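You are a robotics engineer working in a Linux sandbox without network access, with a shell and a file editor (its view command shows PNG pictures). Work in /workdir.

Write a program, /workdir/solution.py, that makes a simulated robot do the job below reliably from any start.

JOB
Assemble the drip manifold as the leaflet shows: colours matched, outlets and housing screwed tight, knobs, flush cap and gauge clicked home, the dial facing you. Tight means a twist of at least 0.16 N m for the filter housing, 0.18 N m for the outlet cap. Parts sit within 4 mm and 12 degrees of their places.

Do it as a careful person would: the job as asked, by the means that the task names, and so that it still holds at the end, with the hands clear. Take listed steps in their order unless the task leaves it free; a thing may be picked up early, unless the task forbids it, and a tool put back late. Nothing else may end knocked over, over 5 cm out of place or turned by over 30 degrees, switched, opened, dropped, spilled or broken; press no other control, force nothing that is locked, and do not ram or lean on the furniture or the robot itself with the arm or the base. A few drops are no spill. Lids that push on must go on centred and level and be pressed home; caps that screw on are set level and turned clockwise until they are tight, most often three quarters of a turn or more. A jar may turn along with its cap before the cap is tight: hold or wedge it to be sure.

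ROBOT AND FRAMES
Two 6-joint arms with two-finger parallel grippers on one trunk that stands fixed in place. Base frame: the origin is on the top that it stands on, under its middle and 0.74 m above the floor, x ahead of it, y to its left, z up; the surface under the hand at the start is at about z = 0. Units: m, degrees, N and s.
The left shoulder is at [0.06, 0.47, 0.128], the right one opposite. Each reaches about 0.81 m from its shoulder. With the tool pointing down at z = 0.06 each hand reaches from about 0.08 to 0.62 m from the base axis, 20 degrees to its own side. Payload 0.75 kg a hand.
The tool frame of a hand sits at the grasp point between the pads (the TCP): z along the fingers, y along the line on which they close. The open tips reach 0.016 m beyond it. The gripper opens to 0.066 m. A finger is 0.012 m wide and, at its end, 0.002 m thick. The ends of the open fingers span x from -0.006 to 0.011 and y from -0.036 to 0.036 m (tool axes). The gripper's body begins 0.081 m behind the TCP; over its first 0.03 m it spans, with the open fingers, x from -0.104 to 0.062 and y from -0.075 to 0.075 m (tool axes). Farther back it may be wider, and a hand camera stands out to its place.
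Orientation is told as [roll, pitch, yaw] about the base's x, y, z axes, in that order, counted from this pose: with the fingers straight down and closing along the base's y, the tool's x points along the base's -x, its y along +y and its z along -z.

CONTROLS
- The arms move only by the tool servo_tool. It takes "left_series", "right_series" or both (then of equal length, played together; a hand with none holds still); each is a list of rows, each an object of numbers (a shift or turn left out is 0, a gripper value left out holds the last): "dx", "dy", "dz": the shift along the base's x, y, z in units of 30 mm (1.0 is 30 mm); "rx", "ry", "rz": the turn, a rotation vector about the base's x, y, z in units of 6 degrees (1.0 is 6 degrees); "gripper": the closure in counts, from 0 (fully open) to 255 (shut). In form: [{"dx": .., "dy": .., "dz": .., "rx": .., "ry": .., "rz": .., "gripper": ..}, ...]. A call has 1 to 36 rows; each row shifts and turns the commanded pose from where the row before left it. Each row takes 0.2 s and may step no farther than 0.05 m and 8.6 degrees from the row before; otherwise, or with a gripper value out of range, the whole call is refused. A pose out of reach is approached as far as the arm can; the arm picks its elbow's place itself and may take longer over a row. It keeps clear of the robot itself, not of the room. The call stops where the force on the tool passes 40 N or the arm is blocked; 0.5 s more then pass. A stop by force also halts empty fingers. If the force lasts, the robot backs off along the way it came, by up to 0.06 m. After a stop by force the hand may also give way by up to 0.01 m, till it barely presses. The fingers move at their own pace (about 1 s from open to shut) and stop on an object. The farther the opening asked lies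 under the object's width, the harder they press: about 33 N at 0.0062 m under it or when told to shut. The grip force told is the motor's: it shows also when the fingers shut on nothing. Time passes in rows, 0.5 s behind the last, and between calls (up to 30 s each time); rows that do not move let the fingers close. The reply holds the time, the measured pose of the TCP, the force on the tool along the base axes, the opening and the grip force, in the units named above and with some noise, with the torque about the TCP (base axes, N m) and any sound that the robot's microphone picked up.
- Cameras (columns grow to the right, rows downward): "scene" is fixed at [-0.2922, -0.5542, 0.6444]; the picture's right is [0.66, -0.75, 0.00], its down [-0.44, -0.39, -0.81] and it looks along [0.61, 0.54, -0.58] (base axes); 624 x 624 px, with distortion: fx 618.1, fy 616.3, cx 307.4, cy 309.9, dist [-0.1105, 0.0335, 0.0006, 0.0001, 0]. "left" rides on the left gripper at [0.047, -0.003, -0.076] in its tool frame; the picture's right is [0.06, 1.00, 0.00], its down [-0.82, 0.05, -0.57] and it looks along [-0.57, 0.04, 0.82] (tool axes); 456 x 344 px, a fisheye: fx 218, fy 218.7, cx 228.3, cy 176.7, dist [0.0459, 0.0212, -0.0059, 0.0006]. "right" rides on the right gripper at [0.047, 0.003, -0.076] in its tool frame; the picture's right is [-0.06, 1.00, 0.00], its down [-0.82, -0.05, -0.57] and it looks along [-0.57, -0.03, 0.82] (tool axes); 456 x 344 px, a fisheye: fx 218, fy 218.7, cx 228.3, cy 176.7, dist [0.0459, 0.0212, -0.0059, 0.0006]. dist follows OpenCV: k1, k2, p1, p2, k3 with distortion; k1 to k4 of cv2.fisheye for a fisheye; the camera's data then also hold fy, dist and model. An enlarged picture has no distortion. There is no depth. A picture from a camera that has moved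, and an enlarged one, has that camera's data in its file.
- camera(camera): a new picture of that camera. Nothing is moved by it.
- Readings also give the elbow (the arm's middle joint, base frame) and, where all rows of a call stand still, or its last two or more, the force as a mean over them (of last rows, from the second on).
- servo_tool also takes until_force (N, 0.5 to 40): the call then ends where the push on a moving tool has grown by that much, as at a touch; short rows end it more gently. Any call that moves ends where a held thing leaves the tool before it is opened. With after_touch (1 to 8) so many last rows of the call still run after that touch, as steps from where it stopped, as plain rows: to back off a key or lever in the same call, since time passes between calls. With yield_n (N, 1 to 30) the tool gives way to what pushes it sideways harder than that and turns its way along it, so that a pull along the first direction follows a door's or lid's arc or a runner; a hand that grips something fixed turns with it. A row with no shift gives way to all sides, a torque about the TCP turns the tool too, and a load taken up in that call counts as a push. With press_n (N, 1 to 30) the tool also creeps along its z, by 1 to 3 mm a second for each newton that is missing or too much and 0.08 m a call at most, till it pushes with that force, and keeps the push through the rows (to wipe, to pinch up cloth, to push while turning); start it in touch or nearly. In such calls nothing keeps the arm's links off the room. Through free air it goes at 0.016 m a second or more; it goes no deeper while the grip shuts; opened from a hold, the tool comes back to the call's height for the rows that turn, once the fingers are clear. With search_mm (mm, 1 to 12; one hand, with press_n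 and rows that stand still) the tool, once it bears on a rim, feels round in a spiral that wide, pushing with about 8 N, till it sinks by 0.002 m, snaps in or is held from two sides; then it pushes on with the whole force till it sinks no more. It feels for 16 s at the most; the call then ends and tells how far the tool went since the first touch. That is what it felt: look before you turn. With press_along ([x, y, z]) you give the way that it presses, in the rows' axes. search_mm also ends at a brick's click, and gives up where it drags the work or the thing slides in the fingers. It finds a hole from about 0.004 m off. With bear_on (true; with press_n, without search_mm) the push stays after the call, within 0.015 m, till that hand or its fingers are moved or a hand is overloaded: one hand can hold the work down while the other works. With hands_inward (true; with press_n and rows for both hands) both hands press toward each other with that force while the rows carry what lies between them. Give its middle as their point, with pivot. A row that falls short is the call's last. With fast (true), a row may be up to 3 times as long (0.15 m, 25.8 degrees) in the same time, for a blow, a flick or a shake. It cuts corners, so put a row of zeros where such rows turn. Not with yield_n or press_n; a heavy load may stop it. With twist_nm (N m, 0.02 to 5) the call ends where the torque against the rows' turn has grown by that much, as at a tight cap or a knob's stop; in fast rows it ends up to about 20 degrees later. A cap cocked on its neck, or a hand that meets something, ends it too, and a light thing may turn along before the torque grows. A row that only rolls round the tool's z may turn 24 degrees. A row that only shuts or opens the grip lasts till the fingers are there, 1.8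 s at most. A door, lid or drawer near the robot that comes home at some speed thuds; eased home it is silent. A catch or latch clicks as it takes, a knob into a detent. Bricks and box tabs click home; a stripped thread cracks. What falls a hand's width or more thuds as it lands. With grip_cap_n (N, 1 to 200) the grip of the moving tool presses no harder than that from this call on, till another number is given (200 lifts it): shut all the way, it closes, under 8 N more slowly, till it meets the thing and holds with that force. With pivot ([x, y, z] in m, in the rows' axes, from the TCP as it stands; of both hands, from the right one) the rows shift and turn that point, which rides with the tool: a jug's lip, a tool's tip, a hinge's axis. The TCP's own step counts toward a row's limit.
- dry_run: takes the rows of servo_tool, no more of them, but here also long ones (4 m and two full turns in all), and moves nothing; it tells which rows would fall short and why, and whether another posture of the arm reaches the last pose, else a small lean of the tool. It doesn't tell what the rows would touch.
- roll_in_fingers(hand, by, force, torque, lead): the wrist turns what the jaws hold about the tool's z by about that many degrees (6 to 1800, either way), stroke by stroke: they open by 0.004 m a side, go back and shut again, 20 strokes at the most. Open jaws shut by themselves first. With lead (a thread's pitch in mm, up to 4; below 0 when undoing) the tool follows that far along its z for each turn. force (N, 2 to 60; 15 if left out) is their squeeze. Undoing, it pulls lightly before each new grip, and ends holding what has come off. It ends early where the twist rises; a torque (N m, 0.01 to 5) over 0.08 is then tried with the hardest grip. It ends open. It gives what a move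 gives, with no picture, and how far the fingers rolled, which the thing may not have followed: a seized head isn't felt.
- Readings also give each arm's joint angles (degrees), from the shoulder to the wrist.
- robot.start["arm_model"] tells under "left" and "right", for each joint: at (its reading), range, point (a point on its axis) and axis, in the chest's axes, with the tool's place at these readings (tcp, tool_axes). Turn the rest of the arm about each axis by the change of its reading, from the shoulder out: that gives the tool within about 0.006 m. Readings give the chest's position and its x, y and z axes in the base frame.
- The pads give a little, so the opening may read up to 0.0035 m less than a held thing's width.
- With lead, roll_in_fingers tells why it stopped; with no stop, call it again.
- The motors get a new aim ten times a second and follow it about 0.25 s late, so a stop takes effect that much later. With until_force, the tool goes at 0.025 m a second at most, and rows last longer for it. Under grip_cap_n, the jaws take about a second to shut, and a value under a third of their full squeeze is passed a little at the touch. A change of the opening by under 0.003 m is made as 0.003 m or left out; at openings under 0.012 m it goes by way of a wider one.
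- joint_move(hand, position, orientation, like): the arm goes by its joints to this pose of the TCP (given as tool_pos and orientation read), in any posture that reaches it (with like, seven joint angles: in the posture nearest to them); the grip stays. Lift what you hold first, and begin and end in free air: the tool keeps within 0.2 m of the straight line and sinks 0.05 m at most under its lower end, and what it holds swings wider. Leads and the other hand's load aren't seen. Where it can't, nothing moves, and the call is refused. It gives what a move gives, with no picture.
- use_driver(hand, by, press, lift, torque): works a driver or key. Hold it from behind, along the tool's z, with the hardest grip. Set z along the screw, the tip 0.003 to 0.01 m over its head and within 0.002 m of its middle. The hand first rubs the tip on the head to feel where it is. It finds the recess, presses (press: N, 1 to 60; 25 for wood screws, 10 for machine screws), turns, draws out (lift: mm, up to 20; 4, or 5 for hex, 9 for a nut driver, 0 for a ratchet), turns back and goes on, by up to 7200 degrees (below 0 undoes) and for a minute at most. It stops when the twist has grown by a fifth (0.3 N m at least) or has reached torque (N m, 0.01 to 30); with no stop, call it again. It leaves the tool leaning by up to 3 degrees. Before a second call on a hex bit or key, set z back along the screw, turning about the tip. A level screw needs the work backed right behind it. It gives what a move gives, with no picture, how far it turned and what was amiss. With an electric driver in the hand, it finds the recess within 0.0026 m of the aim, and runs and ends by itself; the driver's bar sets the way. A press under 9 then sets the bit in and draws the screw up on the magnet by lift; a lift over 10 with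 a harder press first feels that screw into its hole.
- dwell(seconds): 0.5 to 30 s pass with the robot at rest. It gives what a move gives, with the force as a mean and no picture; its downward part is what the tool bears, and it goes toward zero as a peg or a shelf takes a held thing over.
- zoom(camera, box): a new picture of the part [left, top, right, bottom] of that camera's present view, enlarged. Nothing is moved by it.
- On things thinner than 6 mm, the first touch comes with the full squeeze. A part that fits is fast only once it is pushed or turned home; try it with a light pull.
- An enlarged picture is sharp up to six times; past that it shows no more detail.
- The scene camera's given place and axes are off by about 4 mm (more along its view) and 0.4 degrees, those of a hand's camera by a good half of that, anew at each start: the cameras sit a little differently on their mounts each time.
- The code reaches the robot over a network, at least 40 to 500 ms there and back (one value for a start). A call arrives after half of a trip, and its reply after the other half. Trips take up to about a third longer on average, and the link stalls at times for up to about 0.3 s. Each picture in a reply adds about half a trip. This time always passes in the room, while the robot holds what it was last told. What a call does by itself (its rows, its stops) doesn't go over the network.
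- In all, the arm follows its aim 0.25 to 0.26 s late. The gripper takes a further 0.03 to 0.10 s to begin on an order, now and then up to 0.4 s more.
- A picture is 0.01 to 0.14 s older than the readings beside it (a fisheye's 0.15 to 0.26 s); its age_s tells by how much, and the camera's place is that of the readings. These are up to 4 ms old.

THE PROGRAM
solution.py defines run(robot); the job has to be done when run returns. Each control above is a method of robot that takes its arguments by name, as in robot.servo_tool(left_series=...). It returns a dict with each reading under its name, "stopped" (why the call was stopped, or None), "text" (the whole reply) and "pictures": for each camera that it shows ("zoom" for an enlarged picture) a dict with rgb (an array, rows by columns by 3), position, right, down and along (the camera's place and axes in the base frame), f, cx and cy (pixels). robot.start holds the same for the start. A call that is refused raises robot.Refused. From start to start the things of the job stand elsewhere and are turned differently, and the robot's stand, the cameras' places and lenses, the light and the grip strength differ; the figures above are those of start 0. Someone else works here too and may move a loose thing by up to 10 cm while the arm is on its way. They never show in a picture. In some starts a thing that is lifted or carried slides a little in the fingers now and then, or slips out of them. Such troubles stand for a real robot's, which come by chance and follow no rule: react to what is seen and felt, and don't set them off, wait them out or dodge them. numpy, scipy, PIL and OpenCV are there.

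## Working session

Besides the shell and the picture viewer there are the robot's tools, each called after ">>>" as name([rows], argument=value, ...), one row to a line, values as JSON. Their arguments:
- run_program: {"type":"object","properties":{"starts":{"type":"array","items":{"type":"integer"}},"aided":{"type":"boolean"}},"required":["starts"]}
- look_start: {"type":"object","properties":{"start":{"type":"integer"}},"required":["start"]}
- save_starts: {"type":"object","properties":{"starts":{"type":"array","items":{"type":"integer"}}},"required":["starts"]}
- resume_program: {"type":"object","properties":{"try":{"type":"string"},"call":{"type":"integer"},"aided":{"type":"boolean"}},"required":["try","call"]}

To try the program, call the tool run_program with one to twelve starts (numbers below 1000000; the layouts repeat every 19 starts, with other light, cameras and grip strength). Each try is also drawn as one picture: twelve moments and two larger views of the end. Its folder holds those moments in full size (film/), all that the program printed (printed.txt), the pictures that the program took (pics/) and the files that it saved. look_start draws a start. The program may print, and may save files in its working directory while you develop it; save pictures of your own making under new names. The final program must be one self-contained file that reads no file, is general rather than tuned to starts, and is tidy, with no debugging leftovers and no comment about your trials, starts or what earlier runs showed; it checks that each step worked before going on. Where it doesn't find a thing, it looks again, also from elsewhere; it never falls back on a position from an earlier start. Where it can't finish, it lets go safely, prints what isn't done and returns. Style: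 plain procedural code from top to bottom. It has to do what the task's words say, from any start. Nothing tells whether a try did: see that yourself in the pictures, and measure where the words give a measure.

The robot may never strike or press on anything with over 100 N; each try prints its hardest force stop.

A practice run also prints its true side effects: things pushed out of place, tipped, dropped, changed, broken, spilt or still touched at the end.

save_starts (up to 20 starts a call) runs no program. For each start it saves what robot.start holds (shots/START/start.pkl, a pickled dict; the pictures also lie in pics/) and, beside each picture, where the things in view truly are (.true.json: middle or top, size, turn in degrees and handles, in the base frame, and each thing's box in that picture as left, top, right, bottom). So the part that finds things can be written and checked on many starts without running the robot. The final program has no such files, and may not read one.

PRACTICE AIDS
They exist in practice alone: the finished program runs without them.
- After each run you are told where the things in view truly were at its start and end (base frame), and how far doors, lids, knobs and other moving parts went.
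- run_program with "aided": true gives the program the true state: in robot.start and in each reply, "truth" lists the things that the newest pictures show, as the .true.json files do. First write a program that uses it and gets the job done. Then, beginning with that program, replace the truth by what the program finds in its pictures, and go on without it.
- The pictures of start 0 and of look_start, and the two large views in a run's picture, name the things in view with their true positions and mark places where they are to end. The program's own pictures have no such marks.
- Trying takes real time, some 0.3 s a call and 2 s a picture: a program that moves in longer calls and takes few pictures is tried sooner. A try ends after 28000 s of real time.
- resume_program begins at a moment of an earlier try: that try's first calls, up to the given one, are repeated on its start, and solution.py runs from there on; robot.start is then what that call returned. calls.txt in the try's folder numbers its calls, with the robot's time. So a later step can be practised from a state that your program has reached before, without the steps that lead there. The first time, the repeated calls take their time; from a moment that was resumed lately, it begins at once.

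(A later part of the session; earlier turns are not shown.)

View /workdir/shots/13/pics/000_scene.png

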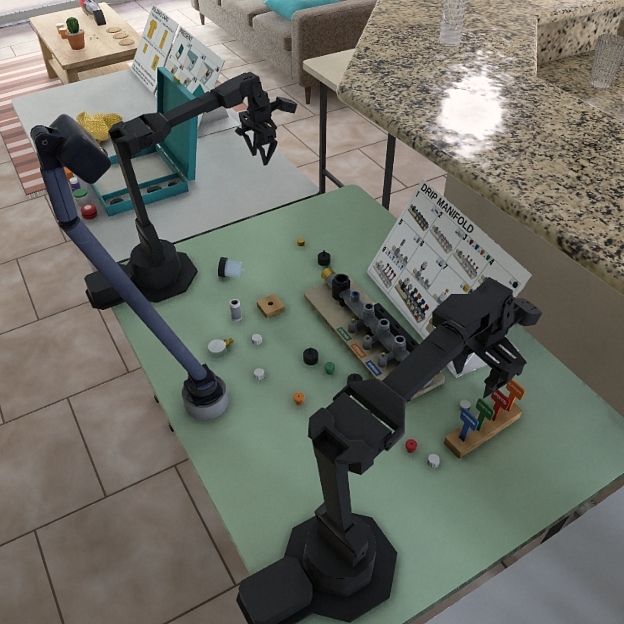

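View /workdir/runs/002_start1/pics/000_scene.png

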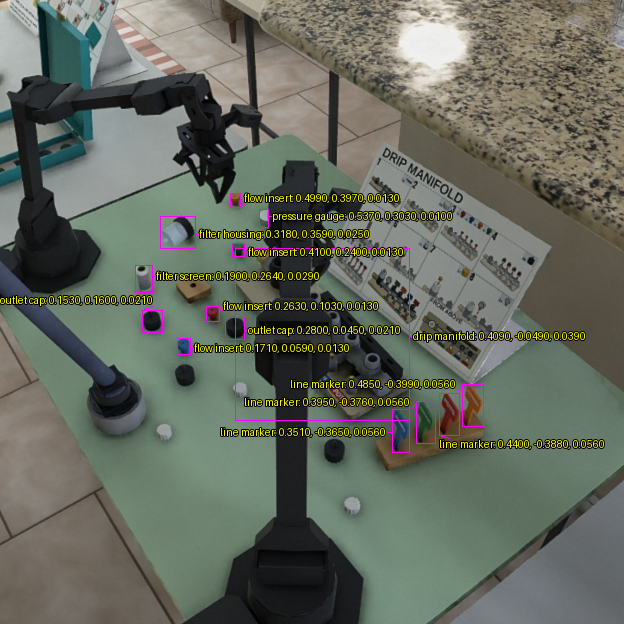

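```bash
cd /workdir; cat > solution.py <<'E'
import numpy as np, pickle
def run(robot):
    print([k for k in robot.start.keys()])
    print([k for k in dir(robot) if not k.startswith('_')])
    print(robot.start.get('truth'))
    r=robot.joint_move(hand='left',position=[0.2,0.75,0.3],orientation=[0,0,0])
    print(r['text'])
    r=robot.joint_move(hand='right',position=[0.35,-0.6,0.3],orientation=[0,0,0])
    print(r['text'])
    r=robot.camera(camera='scene')
    print(r['text'])
    print({k:v for k,v in r.items() if k not in('pictures','text','scene')})
    r=robot.zoom(camera='scene',box=[50,100,320,370])
    print(r['text'])
    print({k:(v if k!='rgb' else v.shape) for k,v in r['pictures']['zoom'].items()})
    for x in (60,130,200):
        for y in (120,180,240):
            robot.zoom(camera='scene',box=[x,y,x+104,y+104])
    for x in (110,190,260):
        robot.zoom(camera='scene',box=[x,300-int((x-110)*.4),x+104,404-int((x-110)*.4)])
E

```

```text
(no output)
```

>>> run_program(starts=[8], aided=true)

```text
start 8: the program ran to its end; ended at 11 s after 16 calls; force stops 0; side effects: none; picture: runs/003_start8/film.png
truly, at the start (base frame, m): drip manifold middle [0.367, 0.038, 0.039], turned -90.0 degrees; filter screen middle [0.217, 0.165, 0.029], turned -34.0 degrees; flow insert middle [0.117, 0.172, 0.013], turned 124.0 degrees; line marker middle [0.308, -0.231, 0.056], turned -86.0 degrees; flow insert middle [0.249, 0.45, 0.013], turned 170.0 degrees; line marker middle [0.4, -0.225, 0.056], turned -86.0 degrees; flow insert middle [0.103, 0.121, 0.013], turned 106.0 degrees; line marker middle [0.262, -0.234, 0.056], turned -86.0 degrees; flow insert middle [0.088, 0.293, 0.013], turned -70.0 degrees; line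 marker middle [0.354, -0.228, 0.056], turned -86.0 degrees; filter housing middle [0.456, 0.335, 0.025], turned -97.0 degrees; flush cap middle [0.17, 0.373, 0.008], turned -43.0 degrees; pressure gauge middle [0.001, 0.166, 0.01], turned -13.0 degrees; outlet cap middle [0.246, 0.075, 0.021], turned 43.0 degrees; valve knob middle [0.099, 0.073, 0.008], turned -90.0 degrees; outlet cap middle [0.353, 0.349, 0.021], turned 149.0 degrees
truly, at the end (base frame, m): drip manifold middle [0.367, 0.038, 0.039], turned -90.0 degrees; filter screen middle [0.217, 0.165, 0.029], turned -34.0 degrees; flow insert middle [0.117, 0.172, 0.013], turned 124.0 degrees; line marker middle [0.308, -0.231, 0.056], turned -86.0 degrees; flow insert middle [0.249, 0.45, 0.013], turned 170.0 degrees; line marker middle [0.4, -0.225, 0.056], turned -86.0 degrees; flow insert middle [0.103, 0.121, 0.013], turned 106.0 degrees; line marker middle [0.262, -0.234, 0.056], turned -86.0 degrees; flow insert middle [0.088, 0.293, 0.013], turned -70.0 degrees; line marker middle [0.354, -0.228, 0.056], turned -86.0 degrees; filter housing middle [0.456, 0.335, 0.025], turned -97.0 degrees; flush cap middle [0.17, 0.373, 0.008], turned -43.0 degrees; pressure gauge middle [0.001, 0.166, 0.01], turned -13.0 degrees; outlet cap middle [0.246, 0.075, 0.021], turned 43.0 degrees; valve knob middle [0.099, 0.073, 0.008], turned -90.0 degrees; outlet cap middle [0.353, 0.349, 0.021], turned 149.0 degrees
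': -90.0, 'tilt': 0, 'foot_top_z': [0.0, 0.078]}, {'name': 'filter screen', 'centre': [0.217, 0.165, 0.029], 'size': [0.026, 0.026, 0.058], 'yaw': -34.0, 'tilt': 0, 'foot_top_z': [0.0, 0.058]}, {'name': 'flow insert', 'centre': [0.117, 0.172, 0.013], 'size': [0.025, 0.025, 0.025], 'yaw': 124.0, 'tilt': 0, 'foot_top_z': [0.0, 0.025]}, {'name': 'line marker', 'centre': [0.308, -0.231, 0.056], 'size': [0.044, 0.004, 0.102], 'yaw': -86.0, 'tilt': 3, 'foot_top_z': [0.005, 0.107]}, {'name': 'flow insert', 'centre': [0.249, 0.45, 0.013], 'size': [0.025, 0.025, 0.025], 'yaw': 170.0, 'tilt': 0, 'foot_top_z': [0.0, 0.025]}, {'name': 'line marker', 'centre': [0.4, -0.225, 0.056], 'size': [0.044, 0.004, 0.102], 'yaw': -86.0, 'tilt': 3, 'foot_top_z': [0.005, 0.107]}, {'name': 'flow insert', 'centre': [0.103, 0.121, 0.013], 'size': [0.025, 0.025, 0.025], 'yaw': 106.0, 'tilt': 0, 'foot_top_z': [0.0, 0.025]}, {'name': 'line marker', 'centre': [0.262, -0.234, 0.056], 'size': [0.044, 0.004, 0.102], 'yaw': -86.0, 'tilt': 3, 'foot_top_z': [0.005, 0.107]}, {'name': 'flow insert', 'centre': [0.088, 0.293, 0.013], 'size': [0.025, 0.025, 0.025], 'yaw': -70.0, 'tilt': 0, 'foot_top_z': [0.0, 0.025]}, {'name': 'line marker', 'centre': [0.354, -0.228, 0.056], 'size': [0.044, 0.004, 0.102], 'yaw': -86.0, 'tilt': 3, 'foot_top_z': [0.005, 0.107]}, {'name': 'filter housing', 'centre': [0.456, 0.335, 0.025], 'size': [0.054, 0.054, 0.069], 'yaw': -97.0, 'tilt': 96, 'foot_top_z': [-0.005, 0.056]}, {'name': 'flush cap', 'centre': [0.17, 0.373, 0.008], 'size': [0.022, 0.022, 0.015], 'yaw': -43.0, 'tilt': 0, 'foot_top_z': [0.0, 0.015]}, {'name': 'pressure gauge', 'centre': [0.001, 0.166, 0.01], 'size': [0.044, 0.021, 0.067], 'yaw': -13.0, 'tilt': 91, 'foot_top_z': [0.0, 0.021]}, {'name': 'outlet cap', 'centre':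 [0.246, 0.075, 0.021], 'size': [0.036, 0.036, 0.042], 'yaw': 43.0, 'tilt': 0, 'foot_top_z': [0.0, 0.042]}, {'name': 'valve knob', 'centre': [0.099, 0.073, 0.008], 'size': [0.026, 0.026, 0.015], 'yaw': -90.0, 'tilt': 0, 'foot_top_z': [0.0, 0.015]}, {'name': 'outlet cap', 'centre': [0.353, 0.349, 0.021], 'size': [0.036, 0.036, 0.042], 'yaw': 149.0, 'tilt': 0, 'foot_top_z': [0.0, 0.042]}]}
2.25 times; it has an f, cx and cy of its own
{'position': array([-0.4206,  0.6342,  0.7521]), 'right': array([-0.7001, -0.7141,  0.    ]), 'down': array([-0.4227,  0.4144, -0.806 ]), 'along': array([ 0.5755, -0.5642, -0.5919]), 'f': 1548.2, 'cx': 594.8, 'cy': 486.2, 'age_s': 0.08, 'rgb': (624, 624, 3)}
```

```bash
cd /workdir; ls -R runs/003_start8; cat runs/003_start8/calls.txt; cut -c1-600 runs/003_start8/printed.txt
```

```text
runs/003_start8:
calls.txt
film
film.png
pics
printed.txt
solution.py

runs/003_start8/film:
00_0s.png
01_0s.png
02_6s.png
03_6s.png
04_6s.png
05_6s.png
06_6s.png
07_11s.png
08_11s.png
09_11s.png
10_11s.png
11_11s.png

runs/003_start8/pics:
000_left.json
000_left.png
000_right.json
000_right.png
000_scene.json
000_scene.png
004_scene.json
004_scene.png
005_zoom.json
005_zoom.png
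006_zoom.json
006_zoom.png
007_zoom.json
007_zoom.png
008_zoom.json
008_zoom.png
009_zoom.json
009_zoom.png
010_zoom.json
010_zoom.png
011_zoom.json
011_zoom.png
012_zoom.json
012_zoom.png
013_zoom.json
013_zoom.png
014_zoom.json
014_zoom.png
015_zoom.json
015_zoom.png
016_zoom.json
016_zoom.png
017_zoom.json
017_zoom.png
1 3.0 s joint_move
2 5.5 s joint_move
3 5.8 s camera
4 6.2 s zoom
5 6.6 s zoom
6 7.0 s zoom
7 7.3 s zoom
8 7.7 s zoom
9 8.1 s zoom
10 8.5 s zoom
11 8.9 s zoom
12 9.3 s zoom
13 9.6 s zoom
14 10.1 s zoom
15 10.4 s zoom
16 10.8 s zoom
['stopped', 'text', 'clock', 'left_tool_pos', 'left_orientation', 'left_ft_force', 'left_wrist_torque', 'left_opening', 'left_grip_force', 'left_joint angles', 'left_elbow', 'right_tool_pos', 'right_orientation', 'right_ft_force', 'right_wrist_torque', 'right_opening', 'right_grip_force', 'right_joint angles', 'right_elbow', 'chest position', 'chest axes', 'truth', 'pictures', 'arm_model']
['Refused', 'start']
[{'name': 'drip manifold', 'centre': [0.367, 0.038, 0.039], 'size': [0.436, 0.14, 0.078], 'yaw': -90.0, 'tilt': 0, 'foot_top_z': [0.0, 0.078]}, {'name': 'filter screen', 'centre': [0.217, 0.165, 0.029], 'size': [0.026, 0.026, 0.058], 'yaw': -34.0, 'tilt': 0, 'foot_top_z': [0.0, 0.058]}, {'name': 'flow insert', 'centre': [0.117, 0.172, 0.013], 'size': [0.025, 0.025, 0.025], 'yaw': 124.0, 'tilt': 0, 'foot_top_z': [0.0, 0.025]}, {'name': 'line marker', 'centre': [0.308, -0.231, 0.056], 'size': [0.044, 0.004, 0.102], 'yaw': -86.0, 'tilt': 3, 'foot_top_z': [0.005, 0.107]}, {'name': 'flow insert', '
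clock: 3.0
left_tool_pos: [0.2032, 0.7533, 0.2913]
left_orientation: [-1.5, 0.7, 0.0]
left_ft_force: [6.7, 11.6, 7.6]
left_wrist_torque: [-0.3, 0.08, -0.01]
left_opening: 0.066
left_grip_force: 0.1
left_joint angles: [-63.2, -5.8, 0.0, 84.6, 0.0, 102.9, -63.3]
left_elbow: [0.073, 0.4959, 0.4331]
right_tool_pos: [0.3491, -0.0615, 0.227]
right_orientation: [-0.6, 0.4, 0.1]
right_ft_force: [2.9, 1.9, 1.6]
right_wrist_torque: [-0.11, 0.15, 0.03]
right_opening: 0.066
right_grip_force: 0.0
right_joint angles: [54.7, 33.1, 0.0, 41.5, 0.0, 106.2, 54.6]
right_elbow: [0.183, -0.2951, 0.3469]
chest position: [0.0002, -0.0, 0.1279]
chest axes: [[1.0, 0.0001, 0.0], [-0.0001, 1.0, 0.0], [0.0, 0.0, 1.0]]
clock: 5.5
left_tool_pos: [0.202, 0.7534, 0.2912]
left_orientation: [-1.5, 0.7, 0.0]
left_ft_force: [5.5, 9.4, 6.1]
left_wrist_torque: [-0.23, 0.09, 0.03]
left_opening: 0.066
left_grip_force: 0.1
left_joint angles: [-63.4, -5.9, 0.0, 84.7, 0.0, 102.9, -63.4]
left_elbow: [0.073, 0.4959, 0.4331]
right_tool_pos: [0.3547, -0.6011, 0.2903]
right_orientation: [0.8, 1.8, -0.1]
right_ft_force: [12.9, -5.3, 8.4]
right_wrist_torque: [0.22, 0.31, -0.01]
right_opening: 0.066
right_grip_force: 0.0
right_joint angles: [-23.9, -4.6, 0.0, 83.5, 0.0, 103.1, -23.8]
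right_elbow: [0.0922, -0.4839, 0.432]
chest position: [0.0002, -0.0, 0.1279]
chest axes: [[1.0, -0.0001, 0.0], [0.0001, 1.0, 0.0], [0.0, 0.0, 1.0]]
taken
{'stopped': None, 'taken': '', 'truth': [{'name': 'drip manifold', 'centre': [0.367, 0.038, 0.039], 'size': [0.436, 0.14, 0.078], 'yaw': -90.0, 'tilt': 0, 'foot_top_z': [0.0, 0.078]}, {'name': 'filter screen', 'centre': [0.217, 0.165, 0.029], 'size': [0.026, 0.026, 0.058], 'yaw': -34.0, 'tilt': 0, 'foot_top_z': [0.0, 0.058]}, {'name': 'flow insert', 'centre': [0.117, 0.172, 0.013], 'size': [0.025, 0.025, 0.025], 'yaw': 124.0, 'tilt': 0, 'foot_top_z': [0.0, 0.025]}, {'name': 'line marker', 'centre': [0.308, -0.231, 0.056], 'size': [0.044, 0.004, 0.102], 'yaw': -86.0, 'tilt': 3, 'foot_top_z': [0
2.25 times; it has an f, cx and cy of its own
{'position': array([-0.4206,  0.6342,  0.7521]), 'right': array([-0.7001, -0.7141,  0.    ]), 'down': array([-0.4227,  0.4144, -0.806 ]), 'along': array([ 0.5755, -0.5642, -0.5919]), 'f': 1548.2, 'cx': 594.8, 'cy': 486.2, 'age_s': 0.08, 'rgb': (624, 624, 3)}
```

View /workdir/runs/003_start8/film.png

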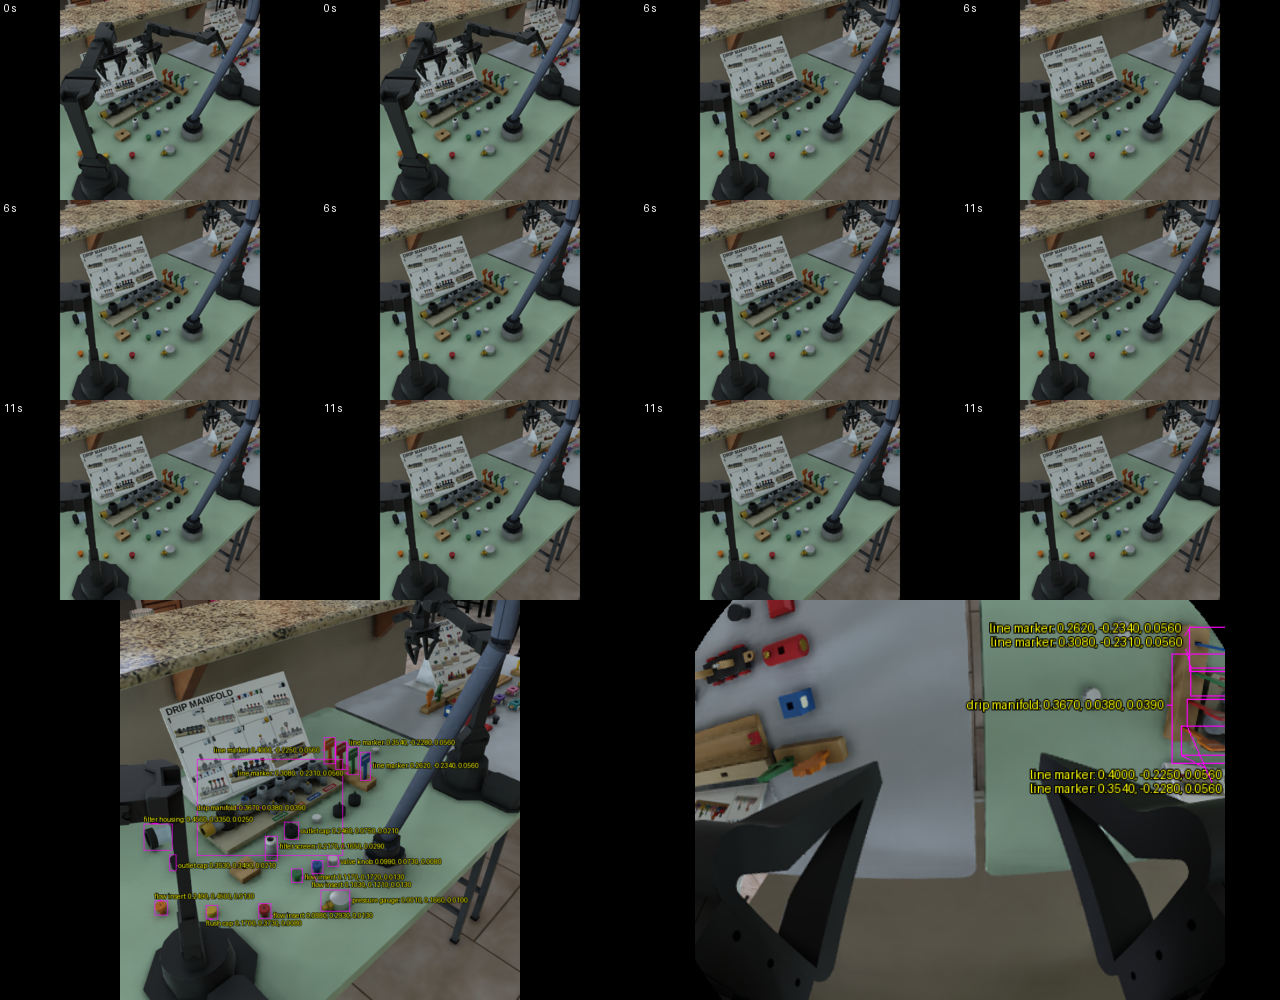

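```bash
cd /workdir; cat > tmp/mont.py <<'E'
import sys
from PIL import Image
out=sys.argv[1]; cols=int(sys.argv[2]); fs=sys.argv[3:]
ims=[Image.open(f).convert('RGB') for f in fs]
w=max(i.width for i in ims); h=max(i.height for i in ims)
rows=(len(ims)+cols-1)//cols
im=Image.new('RGB',(w*cols,h*rows))
from PIL import ImageDraw
for k,i in enumerate(ims):
    im.paste(i,((k%cols)*w,(k//cols)*h))
    ImageDraw.Draw(im).text(((k%cols)*w+3,(k//cols)*h+3),fs[k].split('/')[-1],fill=(255,255,0))
im.save(out)
E
P=runs/003_start8/pics; python3 tmp/mont.py tmp/a.png 2 $P/006_zoom.png $P/009_zoom.png $P/007_zoom.png $P/010_zoom.png; python3 tmp/mont.py tmp/b.png 2 $P/012_zoom.png $P/013_zoom.png $P/008_zoom.png $P/011_zoom.png;  python3 tmp/mont.py tmp/c.png 2 $P/015_zoom.png $P/016_zoom.png $P/017_zoom.png $P/014_zoom.png
```

```text
(no output)
```

View /workdir/runs/003_start8/pics/005_zoom.png

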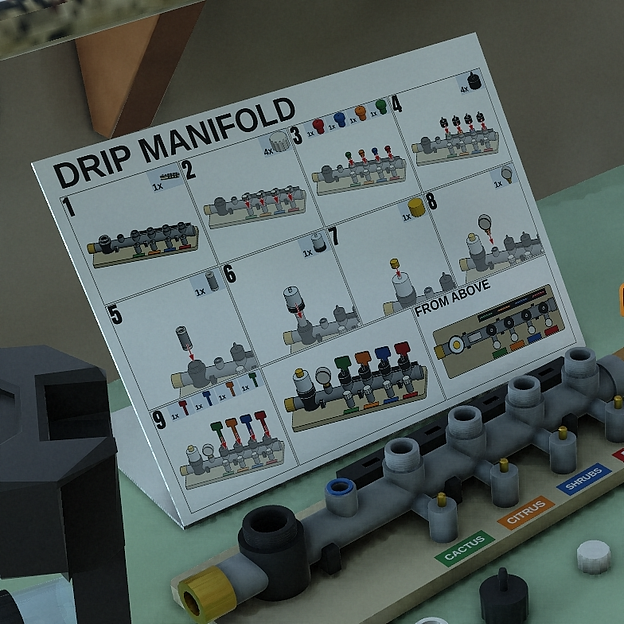

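View /workdir/tmp/a.png

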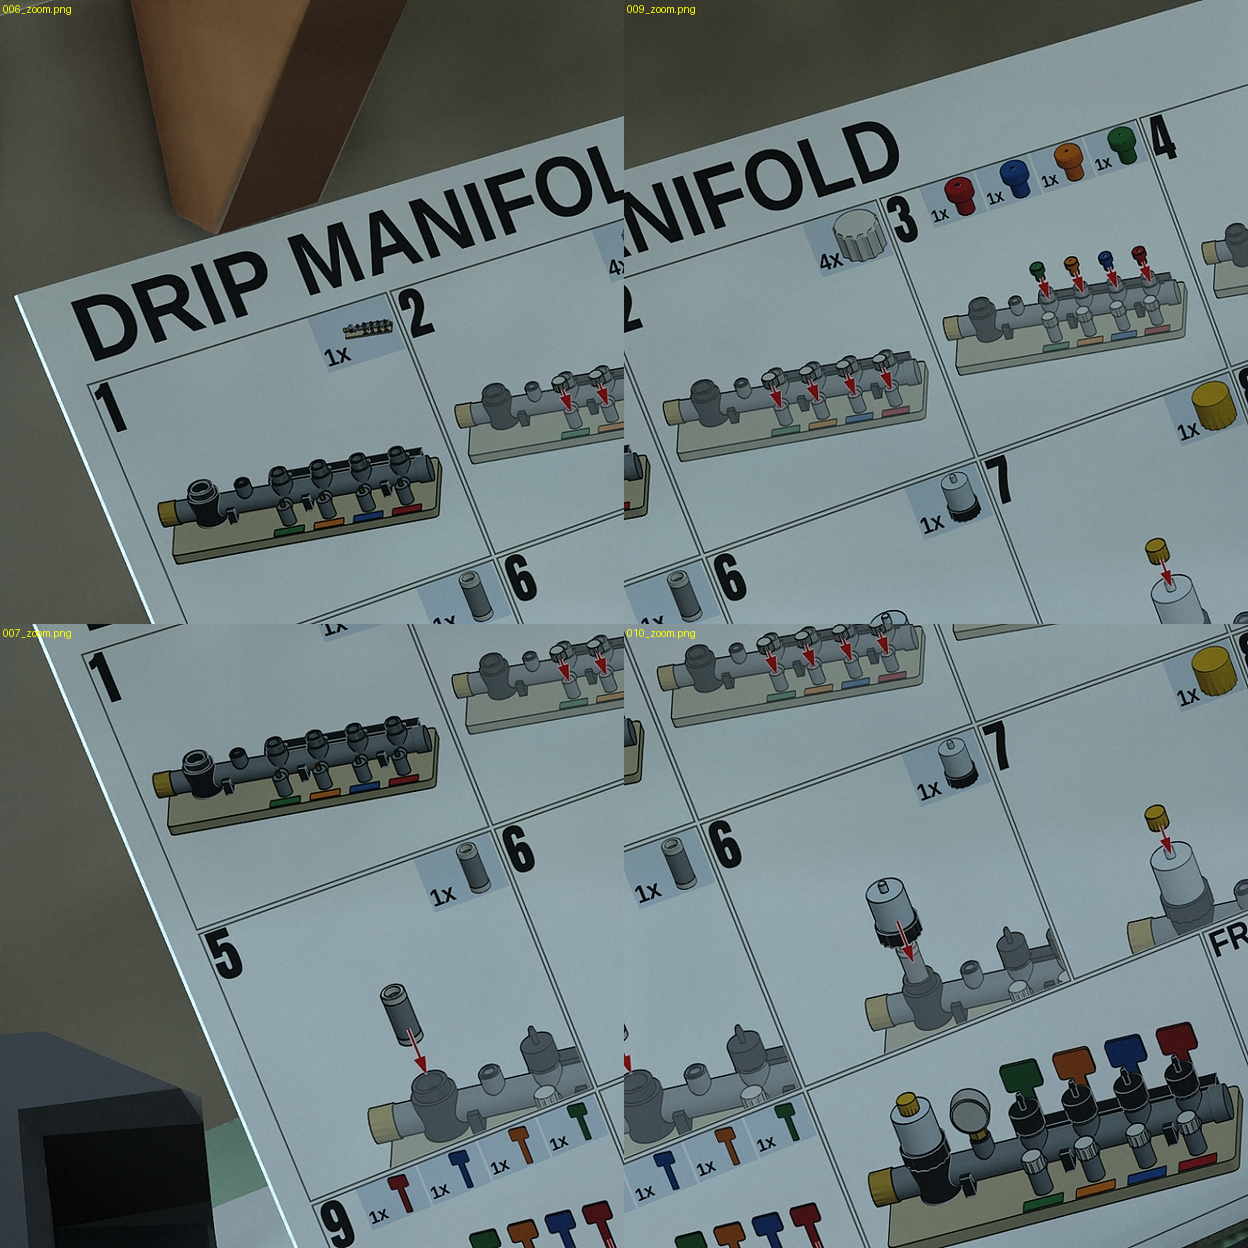

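View /workdir/tmp/b.png

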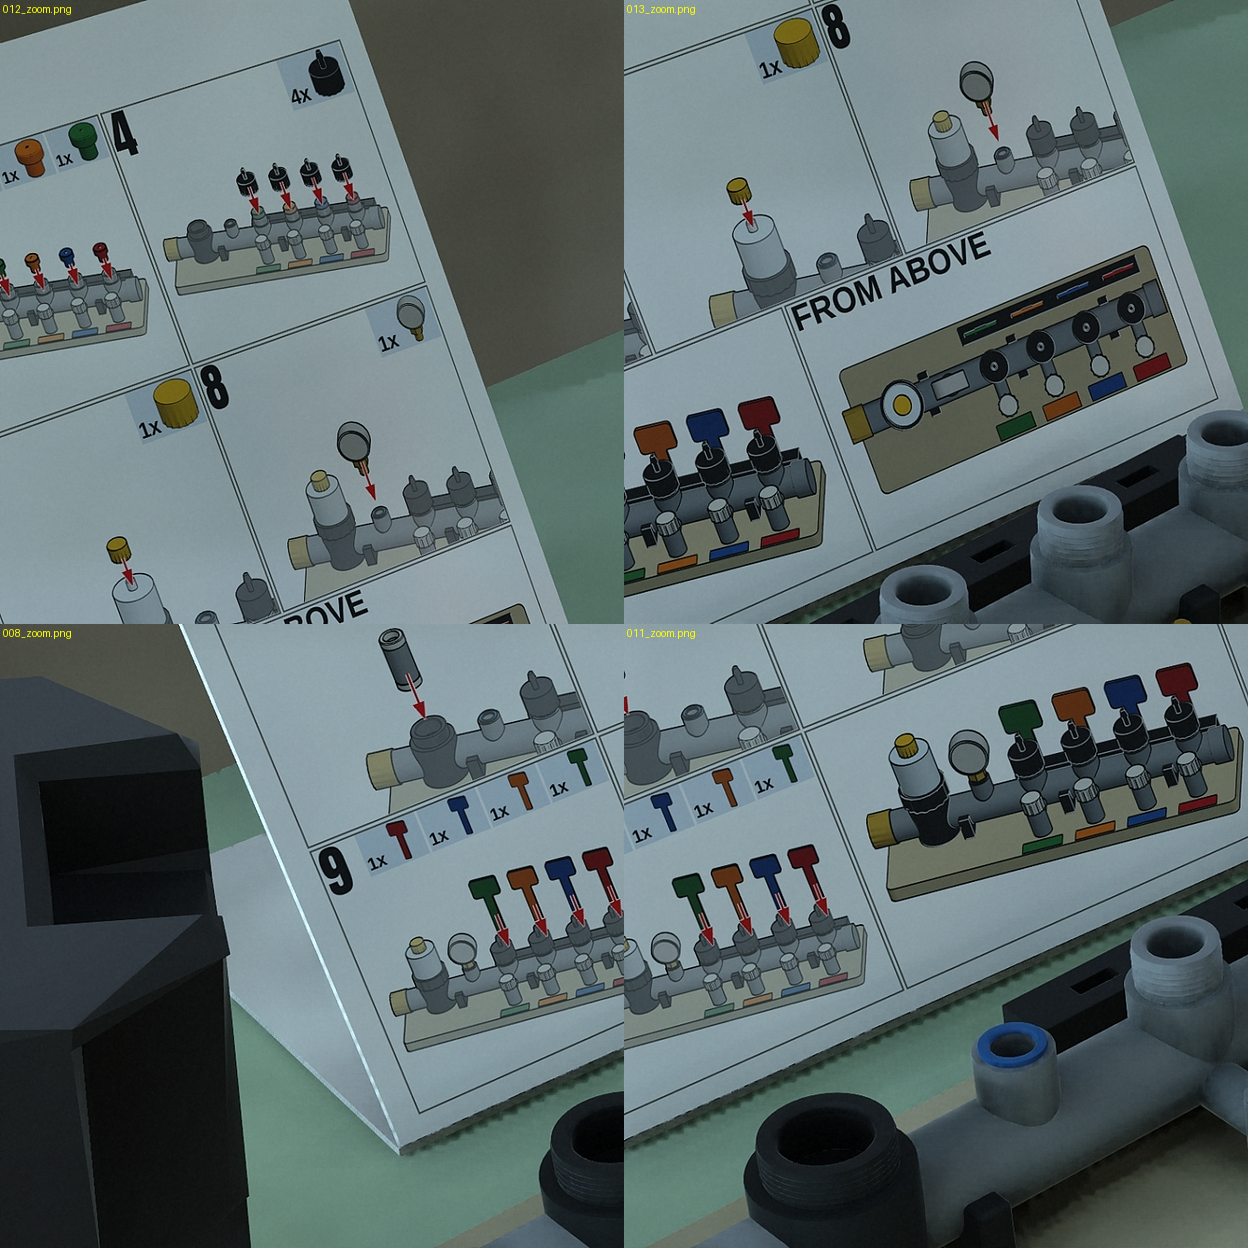

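View /workdir/tmp/c.png

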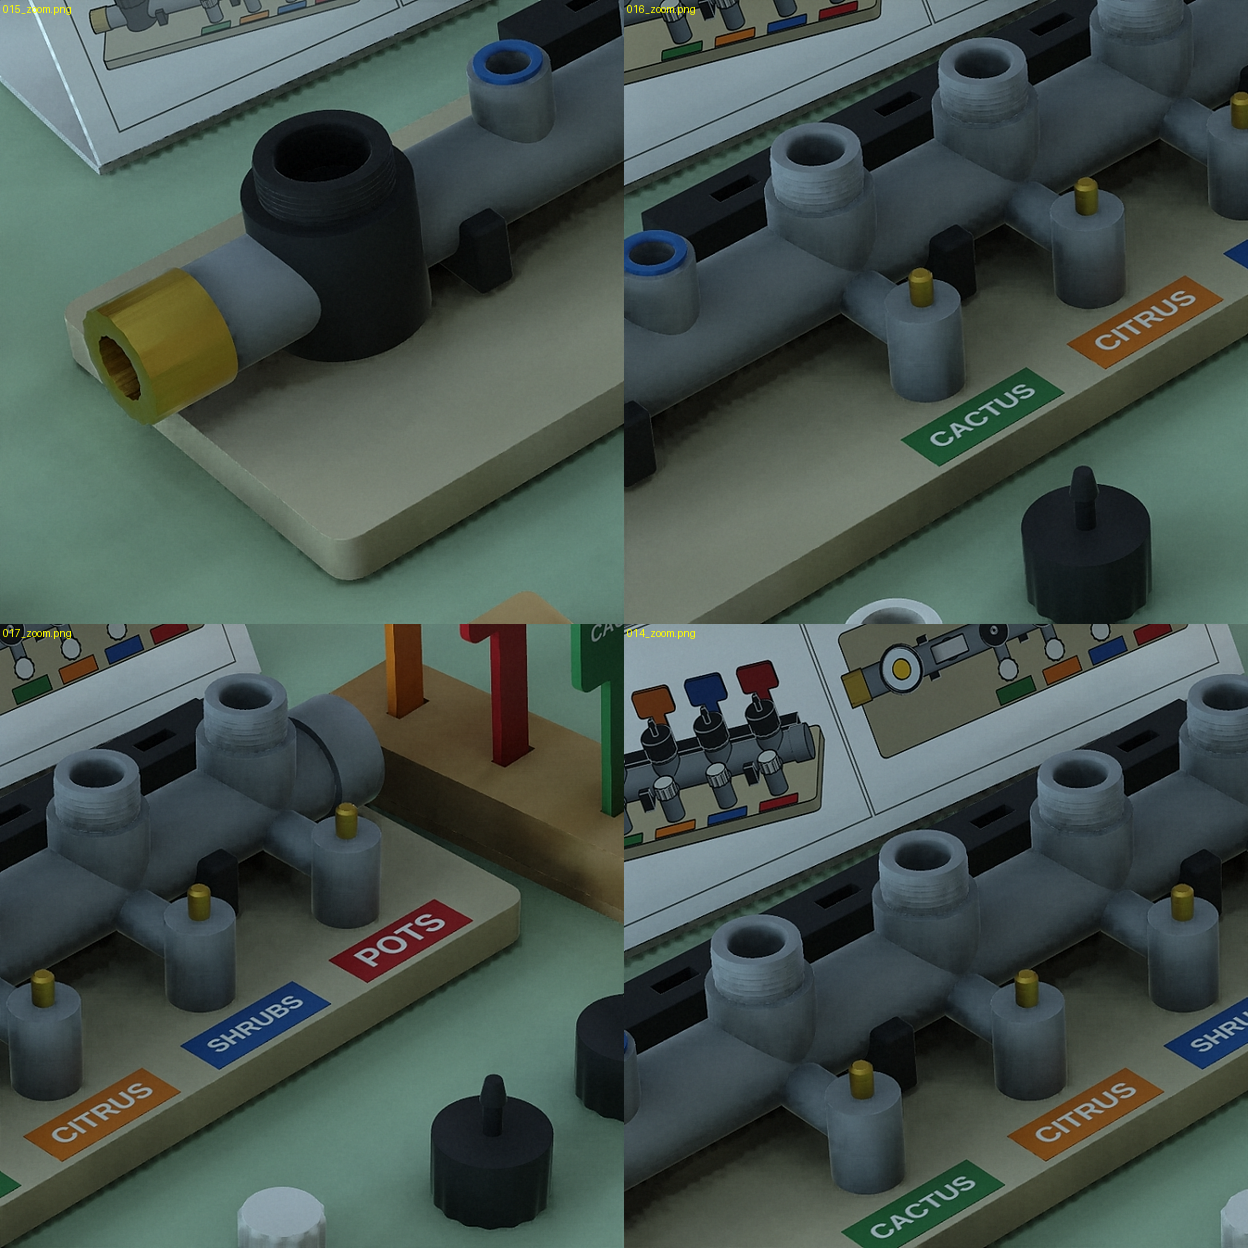

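```bash
cd /workdir; cat > solution.py <<'E'
import numpy as np, pickle, time, os, sys
def run(robot):
    print(os.getcwd(), sys.version, os.listdir('.'))
    t=time.time()
    def T(n):
        nonlocal t
        print('TIME',n,round(time.time()-t,2)); t=time.time()
    r=robot.servo_tool(left_series=[dict(dx=-.5,dy=-.5,dz=-.5)]*6)
    T('servo'); print(r['text']); print(list(r.keys()), list(r['pictures'].keys()))
    r=robot.servo_tool(left_series=[dict()]*1)
    T('servo'); print(r['text'])
    r=robot.camera(camera='left'); T('cam')
    print({k:(v if k!='rgb' else v.shape) for k,v in r['pictures']['left'].items()})
    for box in ([0,0,456,344],[56,0,400,344],[114,86,342,258],[190,148,266,205],[300,20,420,140]):
        r=robot.zoom(camera='left',box=box); T('zoom')
        print(r['text'])
        print({k:(v if k!='rgb' else v.shape) for k,v in r['pictures']['zoom'].items()})
    r=robot.dwell(seconds=1); T('dwell'); print(r['text'])
    r=robot.dry_run(left_series=[dict(dx=10)]); T('dry'); print(r)
    r=robot.servo_tool(left_series=[dict(dz=.05)]*36); T('servo36')
    r=robot.servo_tool(left_series=[dict(gripper=255)]); T('grip'); print(r['text'])
    r=robot.camera(camera='left'); T('cam')
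    for g in (200,150,100,50,0):
        r=robot.servo_tool(left_series=[dict(gripper=g)]); T('grip'); print(g,r['left_opening'])
E
```

```text
(no output)
```

>>> run_program(starts=[0])

```text
start 0: the program ran to its end; ended at 23 s after 18 calls; force stops 0; side effects: none; picture: runs/004_start0/film.png
truly, at the start (base frame, m): drip manifold middle [0.393, -0.001, 0.039], turned -90.0 degrees; filter screen middle [0.238, 0.164, 0.029], turned 63.0 degrees; flow insert middle [0.109, -0.04, 0.013], turned -79.0 degrees; line marker middle [0.321, -0.298, 0.056], turned -89.0 degrees; flow insert middle [0.256, 0.053, 0.013], turned 61.0 degrees; line marker middle [0.413, -0.297, 0.056], turned -89.0 degrees; flow insert middle [0.17, -0.149, 0.013], turned 24.0 degrees; line marker middle [0.275, -0.299, 0.056], turned -89.0 degrees; flow insert middle [0.155, 0.226, 0.013], turned -161.0 degrees; line marker middle [0.367, -0.298, 0.056], turned -89.0 degrees; filter housing middle [0.459, 0.347, 0.025], turned -21.0 degrees; pressure gauge middle [0.264, 0.279, 0.01], turned -160.0 degrees; outlet cap middle [0.267, 0.444, 0.021], turned -105.0 degrees; valve knob middle [0.214, 0.109, 0.008], turned -3.0 degrees; outlet cap middle [0.357, 0.376, 0.021], turned -61.0 degrees; valve knob middle [0.3, -0.387, 0.008], turned 165.0 degrees
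truly, at the end (base frame, m): drip manifold middle [0.393, -0.001, 0.039], turned -90.0 degrees; filter screen middle [0.238, 0.164, 0.029], turned 63.0 degrees; flow insert middle [0.109, -0.04, 0.013], turned -79.0 degrees; line marker middle [0.321, -0.298, 0.056], turned -89.0 degrees; flow insert middle [0.256, 0.053, 0.013], turned 61.0 degrees; line marker middle [0.413, -0.297, 0.056], turned -89.0 degrees; flow insert middle [0.17, -0.149, 0.013], turned 24.0 degrees; line marker middle [0.275, -0.299, 0.056], turned -89.0 degrees; flow insert middle [0.155, 0.226, 0.013], turned -161.0 degrees; line marker middle [0.367, -0.298, 0.056], turned -89.0 degrees; filter housing middle [0.459, 0.347, 0.025], turned -21.0 degrees; flush cap middle [0.087, 0.297, 0.008], turned -177.0 degrees; pressure gauge middle [0.264, 0.279, 0.01], turned -160.0 degrees; outlet cap middle [0.267, 0.444, 0.021], turned -105.0 degrees; valve knob middle [0.214, 0.109, 0.008], turned -3.0 degrees; outlet cap middle [0.357, 0.376, 0.021], turned -61.0 degrees
.160e-02,  9.981e-01,  6.000e-04]), 'down': array([0.8157, 0.0499, 0.5763]), 'along': array([ 0.5752,  0.0359, -0.8172]), 'f': 438.9, 'cx': -150.3, 'cy': 513.0, 'age_s': 0.208, 'rgb': (456, 456, 3)}
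TIME dwell 1.14
clock: 6.8
left_tool_pos: [0.2726, 0.1189, 0.1427]
left_orientation: [0.1, -0.1, 0.0]
left_ft_force: [-0.7, 2.3, 2.4]
left_mean force: [-0.78, 2.57, 2.19]
left_wrist_torque: [0.07, 0.11, -0.03]
left_opening: 0.066
left_grip_force: 0.0
left_joint angles: [58.8, 11.5, 0.0, 91.5, -0.1, 77.0, 58.8]
left_elbow: [0.121, 0.3691, 0.4101]
right_tool_pos: [0.3386, -0.1042, 0.2264]
right_orientation: [-0.4, 0.4, 0.1]
right_ft_force: [3.3, 5.2, 4.0]
right_mean force: [3.47, 5.09, 3.44]
right_wrist_torque: [-0.26, 0.08, -0.02]
right_opening: 0.066
right_grip_force: 0.1
right_joint angles: [52.7, 21.3, 0.0, 60.9, 0.1, 98.3, 52.6]
right_elbow: [0.1601, -0.3391, 0.3858]
chest position: [-0.0002, 0.0, 0.128]
chest axes: [[1.0, 0.0, 0.0], [0.0, 1.0, 0.0], [0.0, 0.0, 1.0]]
TIME dry 0.22
{'stopped': None, 'text': 'left hand would fall short: row 1 (row 1: the arm is stretched; short by 0.068 m and 0.0 degrees; no clear posture reaches the last pose from here; it does with the tool turned by [-21.0, -21.0, 0.0] degrees about the base axes)', 'left hand would fall short': 'row 1 (row 1: the arm is stretched; short by 0.068 m and 0.0 degrees; no clear posture reaches the last pose from here; it does with the tool turned by [-21.0, -21.0, 0.0] degrees about the base axes)', 'pictures': {}}
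TIME servo36 3.8
TIME grip 1.25
clock: 16.8
left_tool_pos: [0.2727, 0.1185, 0.185]
left_orientation: [1.5, 0.7, 0.0]
left_ft_force: [-2.2, 3.3, -6.7]
left_mean force: [-2.2, 3.12, -7.13]
left_wrist_torque: [-0.24, -0.27, 0.04]
left_opening: 0.0
left_grip_force: 24.8
left_joint angles: [58.9, 11.4, 0.0, 83.4, -0.1, 86.8, 58.8]
left_elbow: [0.121, 0.3691, 0.4101]
right_tool_pos: [0.3386, -0.1044, 0.2262]
right_orientation: [-0.4, 0.4, 0.0]
right_ft_force: [1.7, 2.0, 1.2]
right_mean force: [1.69, 2.57, 1.31]
right_wrist_torque: [-0.17, 0.01, -0.05]
right_opening: 0.066
right_grip_force: 0.2
right_joint angles: [52.6, 21.3, 0.0, 61.0, 0.1, 98.2, 52.6]
right_elbow: [0.1601, -0.3391, 0.3858]
left joints allow a turn about the tool's z of: [230.0, -110.0]
chest position: [-0.0002, 0.0, 0.128]
chest axes: [[1.0, 0.0, 0.0], [0.0, 1.0, 0.0], [0.0, 0.0, 1.0]]
TIME cam 0.65
TIME grip 0.57
200 0.0139
TIME grip 0.53
150 0.027
TIME grip 0.54
100 0.04
TIME grip 0.91
50 0.0529
TIME grip 0.52
0 0.066
```

```bash
cd /workdir; d=$(ls -d runs/*|tail -1); echo $d; ls $d/pics; cat $d/calls.txt; grep -v -e '^right_' -e '^chest' $d/printed.txt | cut -c1-700
```

```text
runs/004_start0
000_left.json
000_left.png
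000_right.json
000_right.png
000_scene.json
000_scene.png
003_left.json
003_left.png
004_zoom.json
004_zoom.png
005_zoom.json
005_zoom.png
006_zoom.json
006_zoom.png
007_zoom.json
007_zoom.png
008_zoom.json
008_zoom.png
015_left.json
015_left.png
1 2.0 s servo_tool
2 3.0 s servo_tool
3 3.2 s camera
4 3.6 s zoom
5 4.0 s zoom
6 4.3 s zoom
7 4.7 s zoom
8 5.0 s zoom
9 6.8 s dwell
10 7.1 s dry_run
11 15.0 s servo_tool
12 16.8 s servo_tool
13 17.0 s camera
14 18.3 s servo_tool
15 19.4 s servo_tool
16 20.6 s servo_tool
17 21.8 s servo_tool
18 22.9 s servo_tool
/workdir/runs/004_start0 3.13.15 (main, Aug  5 2026, 12:25:43) [GCC 15.3.0] ['.link', 'solution.py', 'printed.txt', 'pics']
TIME servo 1.04
clock: 2.0
left_tool_pos: [0.2735, 0.1191, 0.1444]
left_orientation: [0.0, -0.1, 0.1]
left_ft_force: [1.6, -0.2, 5.4]
left_wrist_torque: [0.29, 0.25, -0.03]
left_opening: 0.066
left_grip_force: 0.2
left_joint angles: [58.7, 11.5, 0.0, 91.3, -0.1, 77.2, 58.7]
left_elbow: [0.121, 0.3691, 0.4101]
left joints allow a turn about the tool's z of: [230.0, -110.0]
['stopped', 'text', 'clock', 'left_tool_pos', 'left_orientation', 'left_ft_force', 'left_wrist_torque', 'left_opening', 'left_grip_force', 'left_joint angles', 'left_elbow', 'right_tool_pos', 'right_orientation', 'right_ft_force', 'right_wrist_torque', 'right_opening', 'right_grip_force', 'right_joint angles', 'right_elbow', "left joints allow a turn about the tool's z of", 'chest position', 'chest axes', 'pictures'] []
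TIME servo 0.45
clock: 3.0
left_tool_pos: [0.273, 0.119, 0.1431]
left_orientation: [0.0, -0.1, 0.1]
left_ft_force: [-0.2, 2.1, 3.5]
left_mean force: [-0.09, 1.27, 3.42]
left_wrist_torque: [0.06, 0.13, 0.0]
left_opening: 0.066
left_grip_force: 0.0
left_joint angles: [58.8, 11.5, 0.0, 91.5, -0.1, 77.0, 58.8]
left_elbow: [0.121, 0.3691, 0.4101]
left joints allow a turn about the tool's z of: [230.0, -110.0]
TIME cam 0.7
{'position': array([0.2262, 0.1155, 0.2175]), 'right': array([-6.180e-02,  9.981e-01, -1.000e-04]), 'down': array([0.8155, 0.0506, 0.5765]), 'along': array([ 0.5755,  0.0354, -0.8171]), 'f': 218.0, 'cx': 228.3, 'cy': 176.7, 'fy': 218.7, 'dist': array([ 0.0459,  0.0212, -0.0059,  0.0006]), 'model': 'fisheye', 'age_s': 0.228, 'rgb': (344, 456, 3)}
TIME zoom 0.66
0.49 times; it has an f, cx and cy of its own
{'position': array([0.2261, 0.1155, 0.2174]), 'right': array([-0.0618,  0.9981, -0.    ]), 'down': array([0.8155, 0.0504, 0.5765]), 'along': array([ 0.5754,  0.0355, -0.8171]), 'f': 106.3, 'cx': 227.8, 'cy': 227.8, 'age_s': 0.221, 'rgb': (456, 456, 3)}
TIME zoom 0.68
0.85 times; it has an f, cx and cy of its own
{'position': array([0.2261, 0.1155, 0.2174]), 'right': array([-6.170e-02,  9.981e-01,  2.000e-04]), 'down': array([0.8155, 0.0503, 0.5764]), 'along': array([ 0.5754,  0.0356, -0.8171]), 'f': 184.9, 'cx': 228.4, 'cy': 237.2, 'age_s': 0.235, 'rgb': (456, 456, 3)}
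TIME zoom 0.63
1.75 times; it has an f, cx and cy of its own
{'position': array([0.2261, 0.1155, 0.2173]), 'right': array([-6.170e-02,  9.981e-01,  3.000e-04]), 'down': array([0.8156, 0.0502, 0.5764]), 'along': array([ 0.5753,  0.0357, -0.8172]), 'f': 380.8, 'cx': 228.5, 'cy': 238.1, 'age_s': 0.228, 'rgb': (456, 456, 3)}
TIME zoom 0.59
5.91 times; it has an f, cx and cy of its own
{'position': array([0.2261, 0.1155, 0.2172]), 'right': array([-6.160e-02,  9.981e-01,  4.000e-04]), 'down': array([0.8156, 0.0501, 0.5764]), 'along': array([ 0.5753,  0.0358, -0.8172]), 'f': 1288.7, 'cx': 229.6, 'cy': 229.2, 'age_s': 0.225, 'rgb': (456, 456, 3)}
TIME zoom 0.56
2.01 times; it has an f, cx and cy of its own
{'position': array([0.2261, 0.1155, 0.2172]), 'right': array([-6.160e-02,  9.981e-01,  6.000e-04]), 'down': array([0.8157, 0.0499, 0.5763]), 'along': array([ 0.5752,  0.0359, -0.8172]), 'f': 438.9, 'cx': -150.3, 'cy': 513.0, 'age_s': 0.208, 'rgb': (456, 456, 3)}
TIME dwell 1.14
clock: 6.8
left_tool_pos: [0.2726, 0.1189, 0.1427]
left_orientation: [0.1, -0.1, 0.0]
left_ft_force: [-0.7, 2.3, 2.4]
left_mean force: [-0.78, 2.57, 2.19]
left_wrist_torque: [0.07, 0.11, -0.03]
left_opening: 0.066
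left_grip_force: 0.0
left_joint angles: [58.8, 11.5, 0.0, 91.5, -0.1, 77.0, 58.8]
left_elbow: [0.121, 0.3691, 0.4101]
TIME dry 0.22
{'stopped': None, 'text': 'left hand would fall short: row 1 (row 1: the arm is stretched; short by 0.068 m and 0.0 degrees; no clear posture reaches the last pose from here; it does with the tool turned by [-21.0, -21.0, 0.0] degrees about the base axes)', 'left hand would fall short': 'row 1 (row 1: the arm is stretched; short by 0.068 m and 0.0 degrees; no clear posture reaches the last pose from here; it does with the tool turned by [-21.0, -21.0, 0.0] degrees about the base axes)', 'pictures': {}}
TIME servo36 3.8
TIME grip 1.25
clock: 16.8
left_tool_pos: [0.2727, 0.1185, 0.185]
left_orientation: [1.5, 0.7, 0.0]
left_ft_force: [-2.2, 3.3, -6.7]
left_mean force: [-2.2, 3.12, -7.13]
left_wrist_torque: [-0.24, -0.27, 0.04]
left_opening: 0.0
left_grip_force: 24.8
left_joint angles: [58.9, 11.4, 0.0, 83.4, -0.1, 86.8, 58.8]
left_elbow: [0.121, 0.3691, 0.4101]
left joints allow a turn about the tool's z of: [230.0, -110.0]
TIME cam 0.65
TIME grip 0.57
200 0.0139
TIME grip 0.53
150 0.027
TIME grip 0.54
100 0.04
TIME grip 0.91
50 0.0529
TIME grip 0.52
0 0.066
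```

```bash
cd /workdir; P=runs/004_start0/pics; python3 tmp/mont.py tmp/a.png 3 $P/003_left.png $P/004_zoom.png $P/005_zoom.png $P/006_zoom.png $P/007_zoom.png $P/008_zoom.png $P/015_left.png; cat $P/008_zoom.json
```

```text
{"position": [0.2261, 0.1155, 0.2172], "right": [-0.0616, 0.9981, 0.0006], "down": [0.8157, 0.0499, 0.5763], "along": [0.5752, 0.0359, -0.8172], "f": 438.9, "cx": -150.3, "cy": 513.0, "age_s": 0.208}
```

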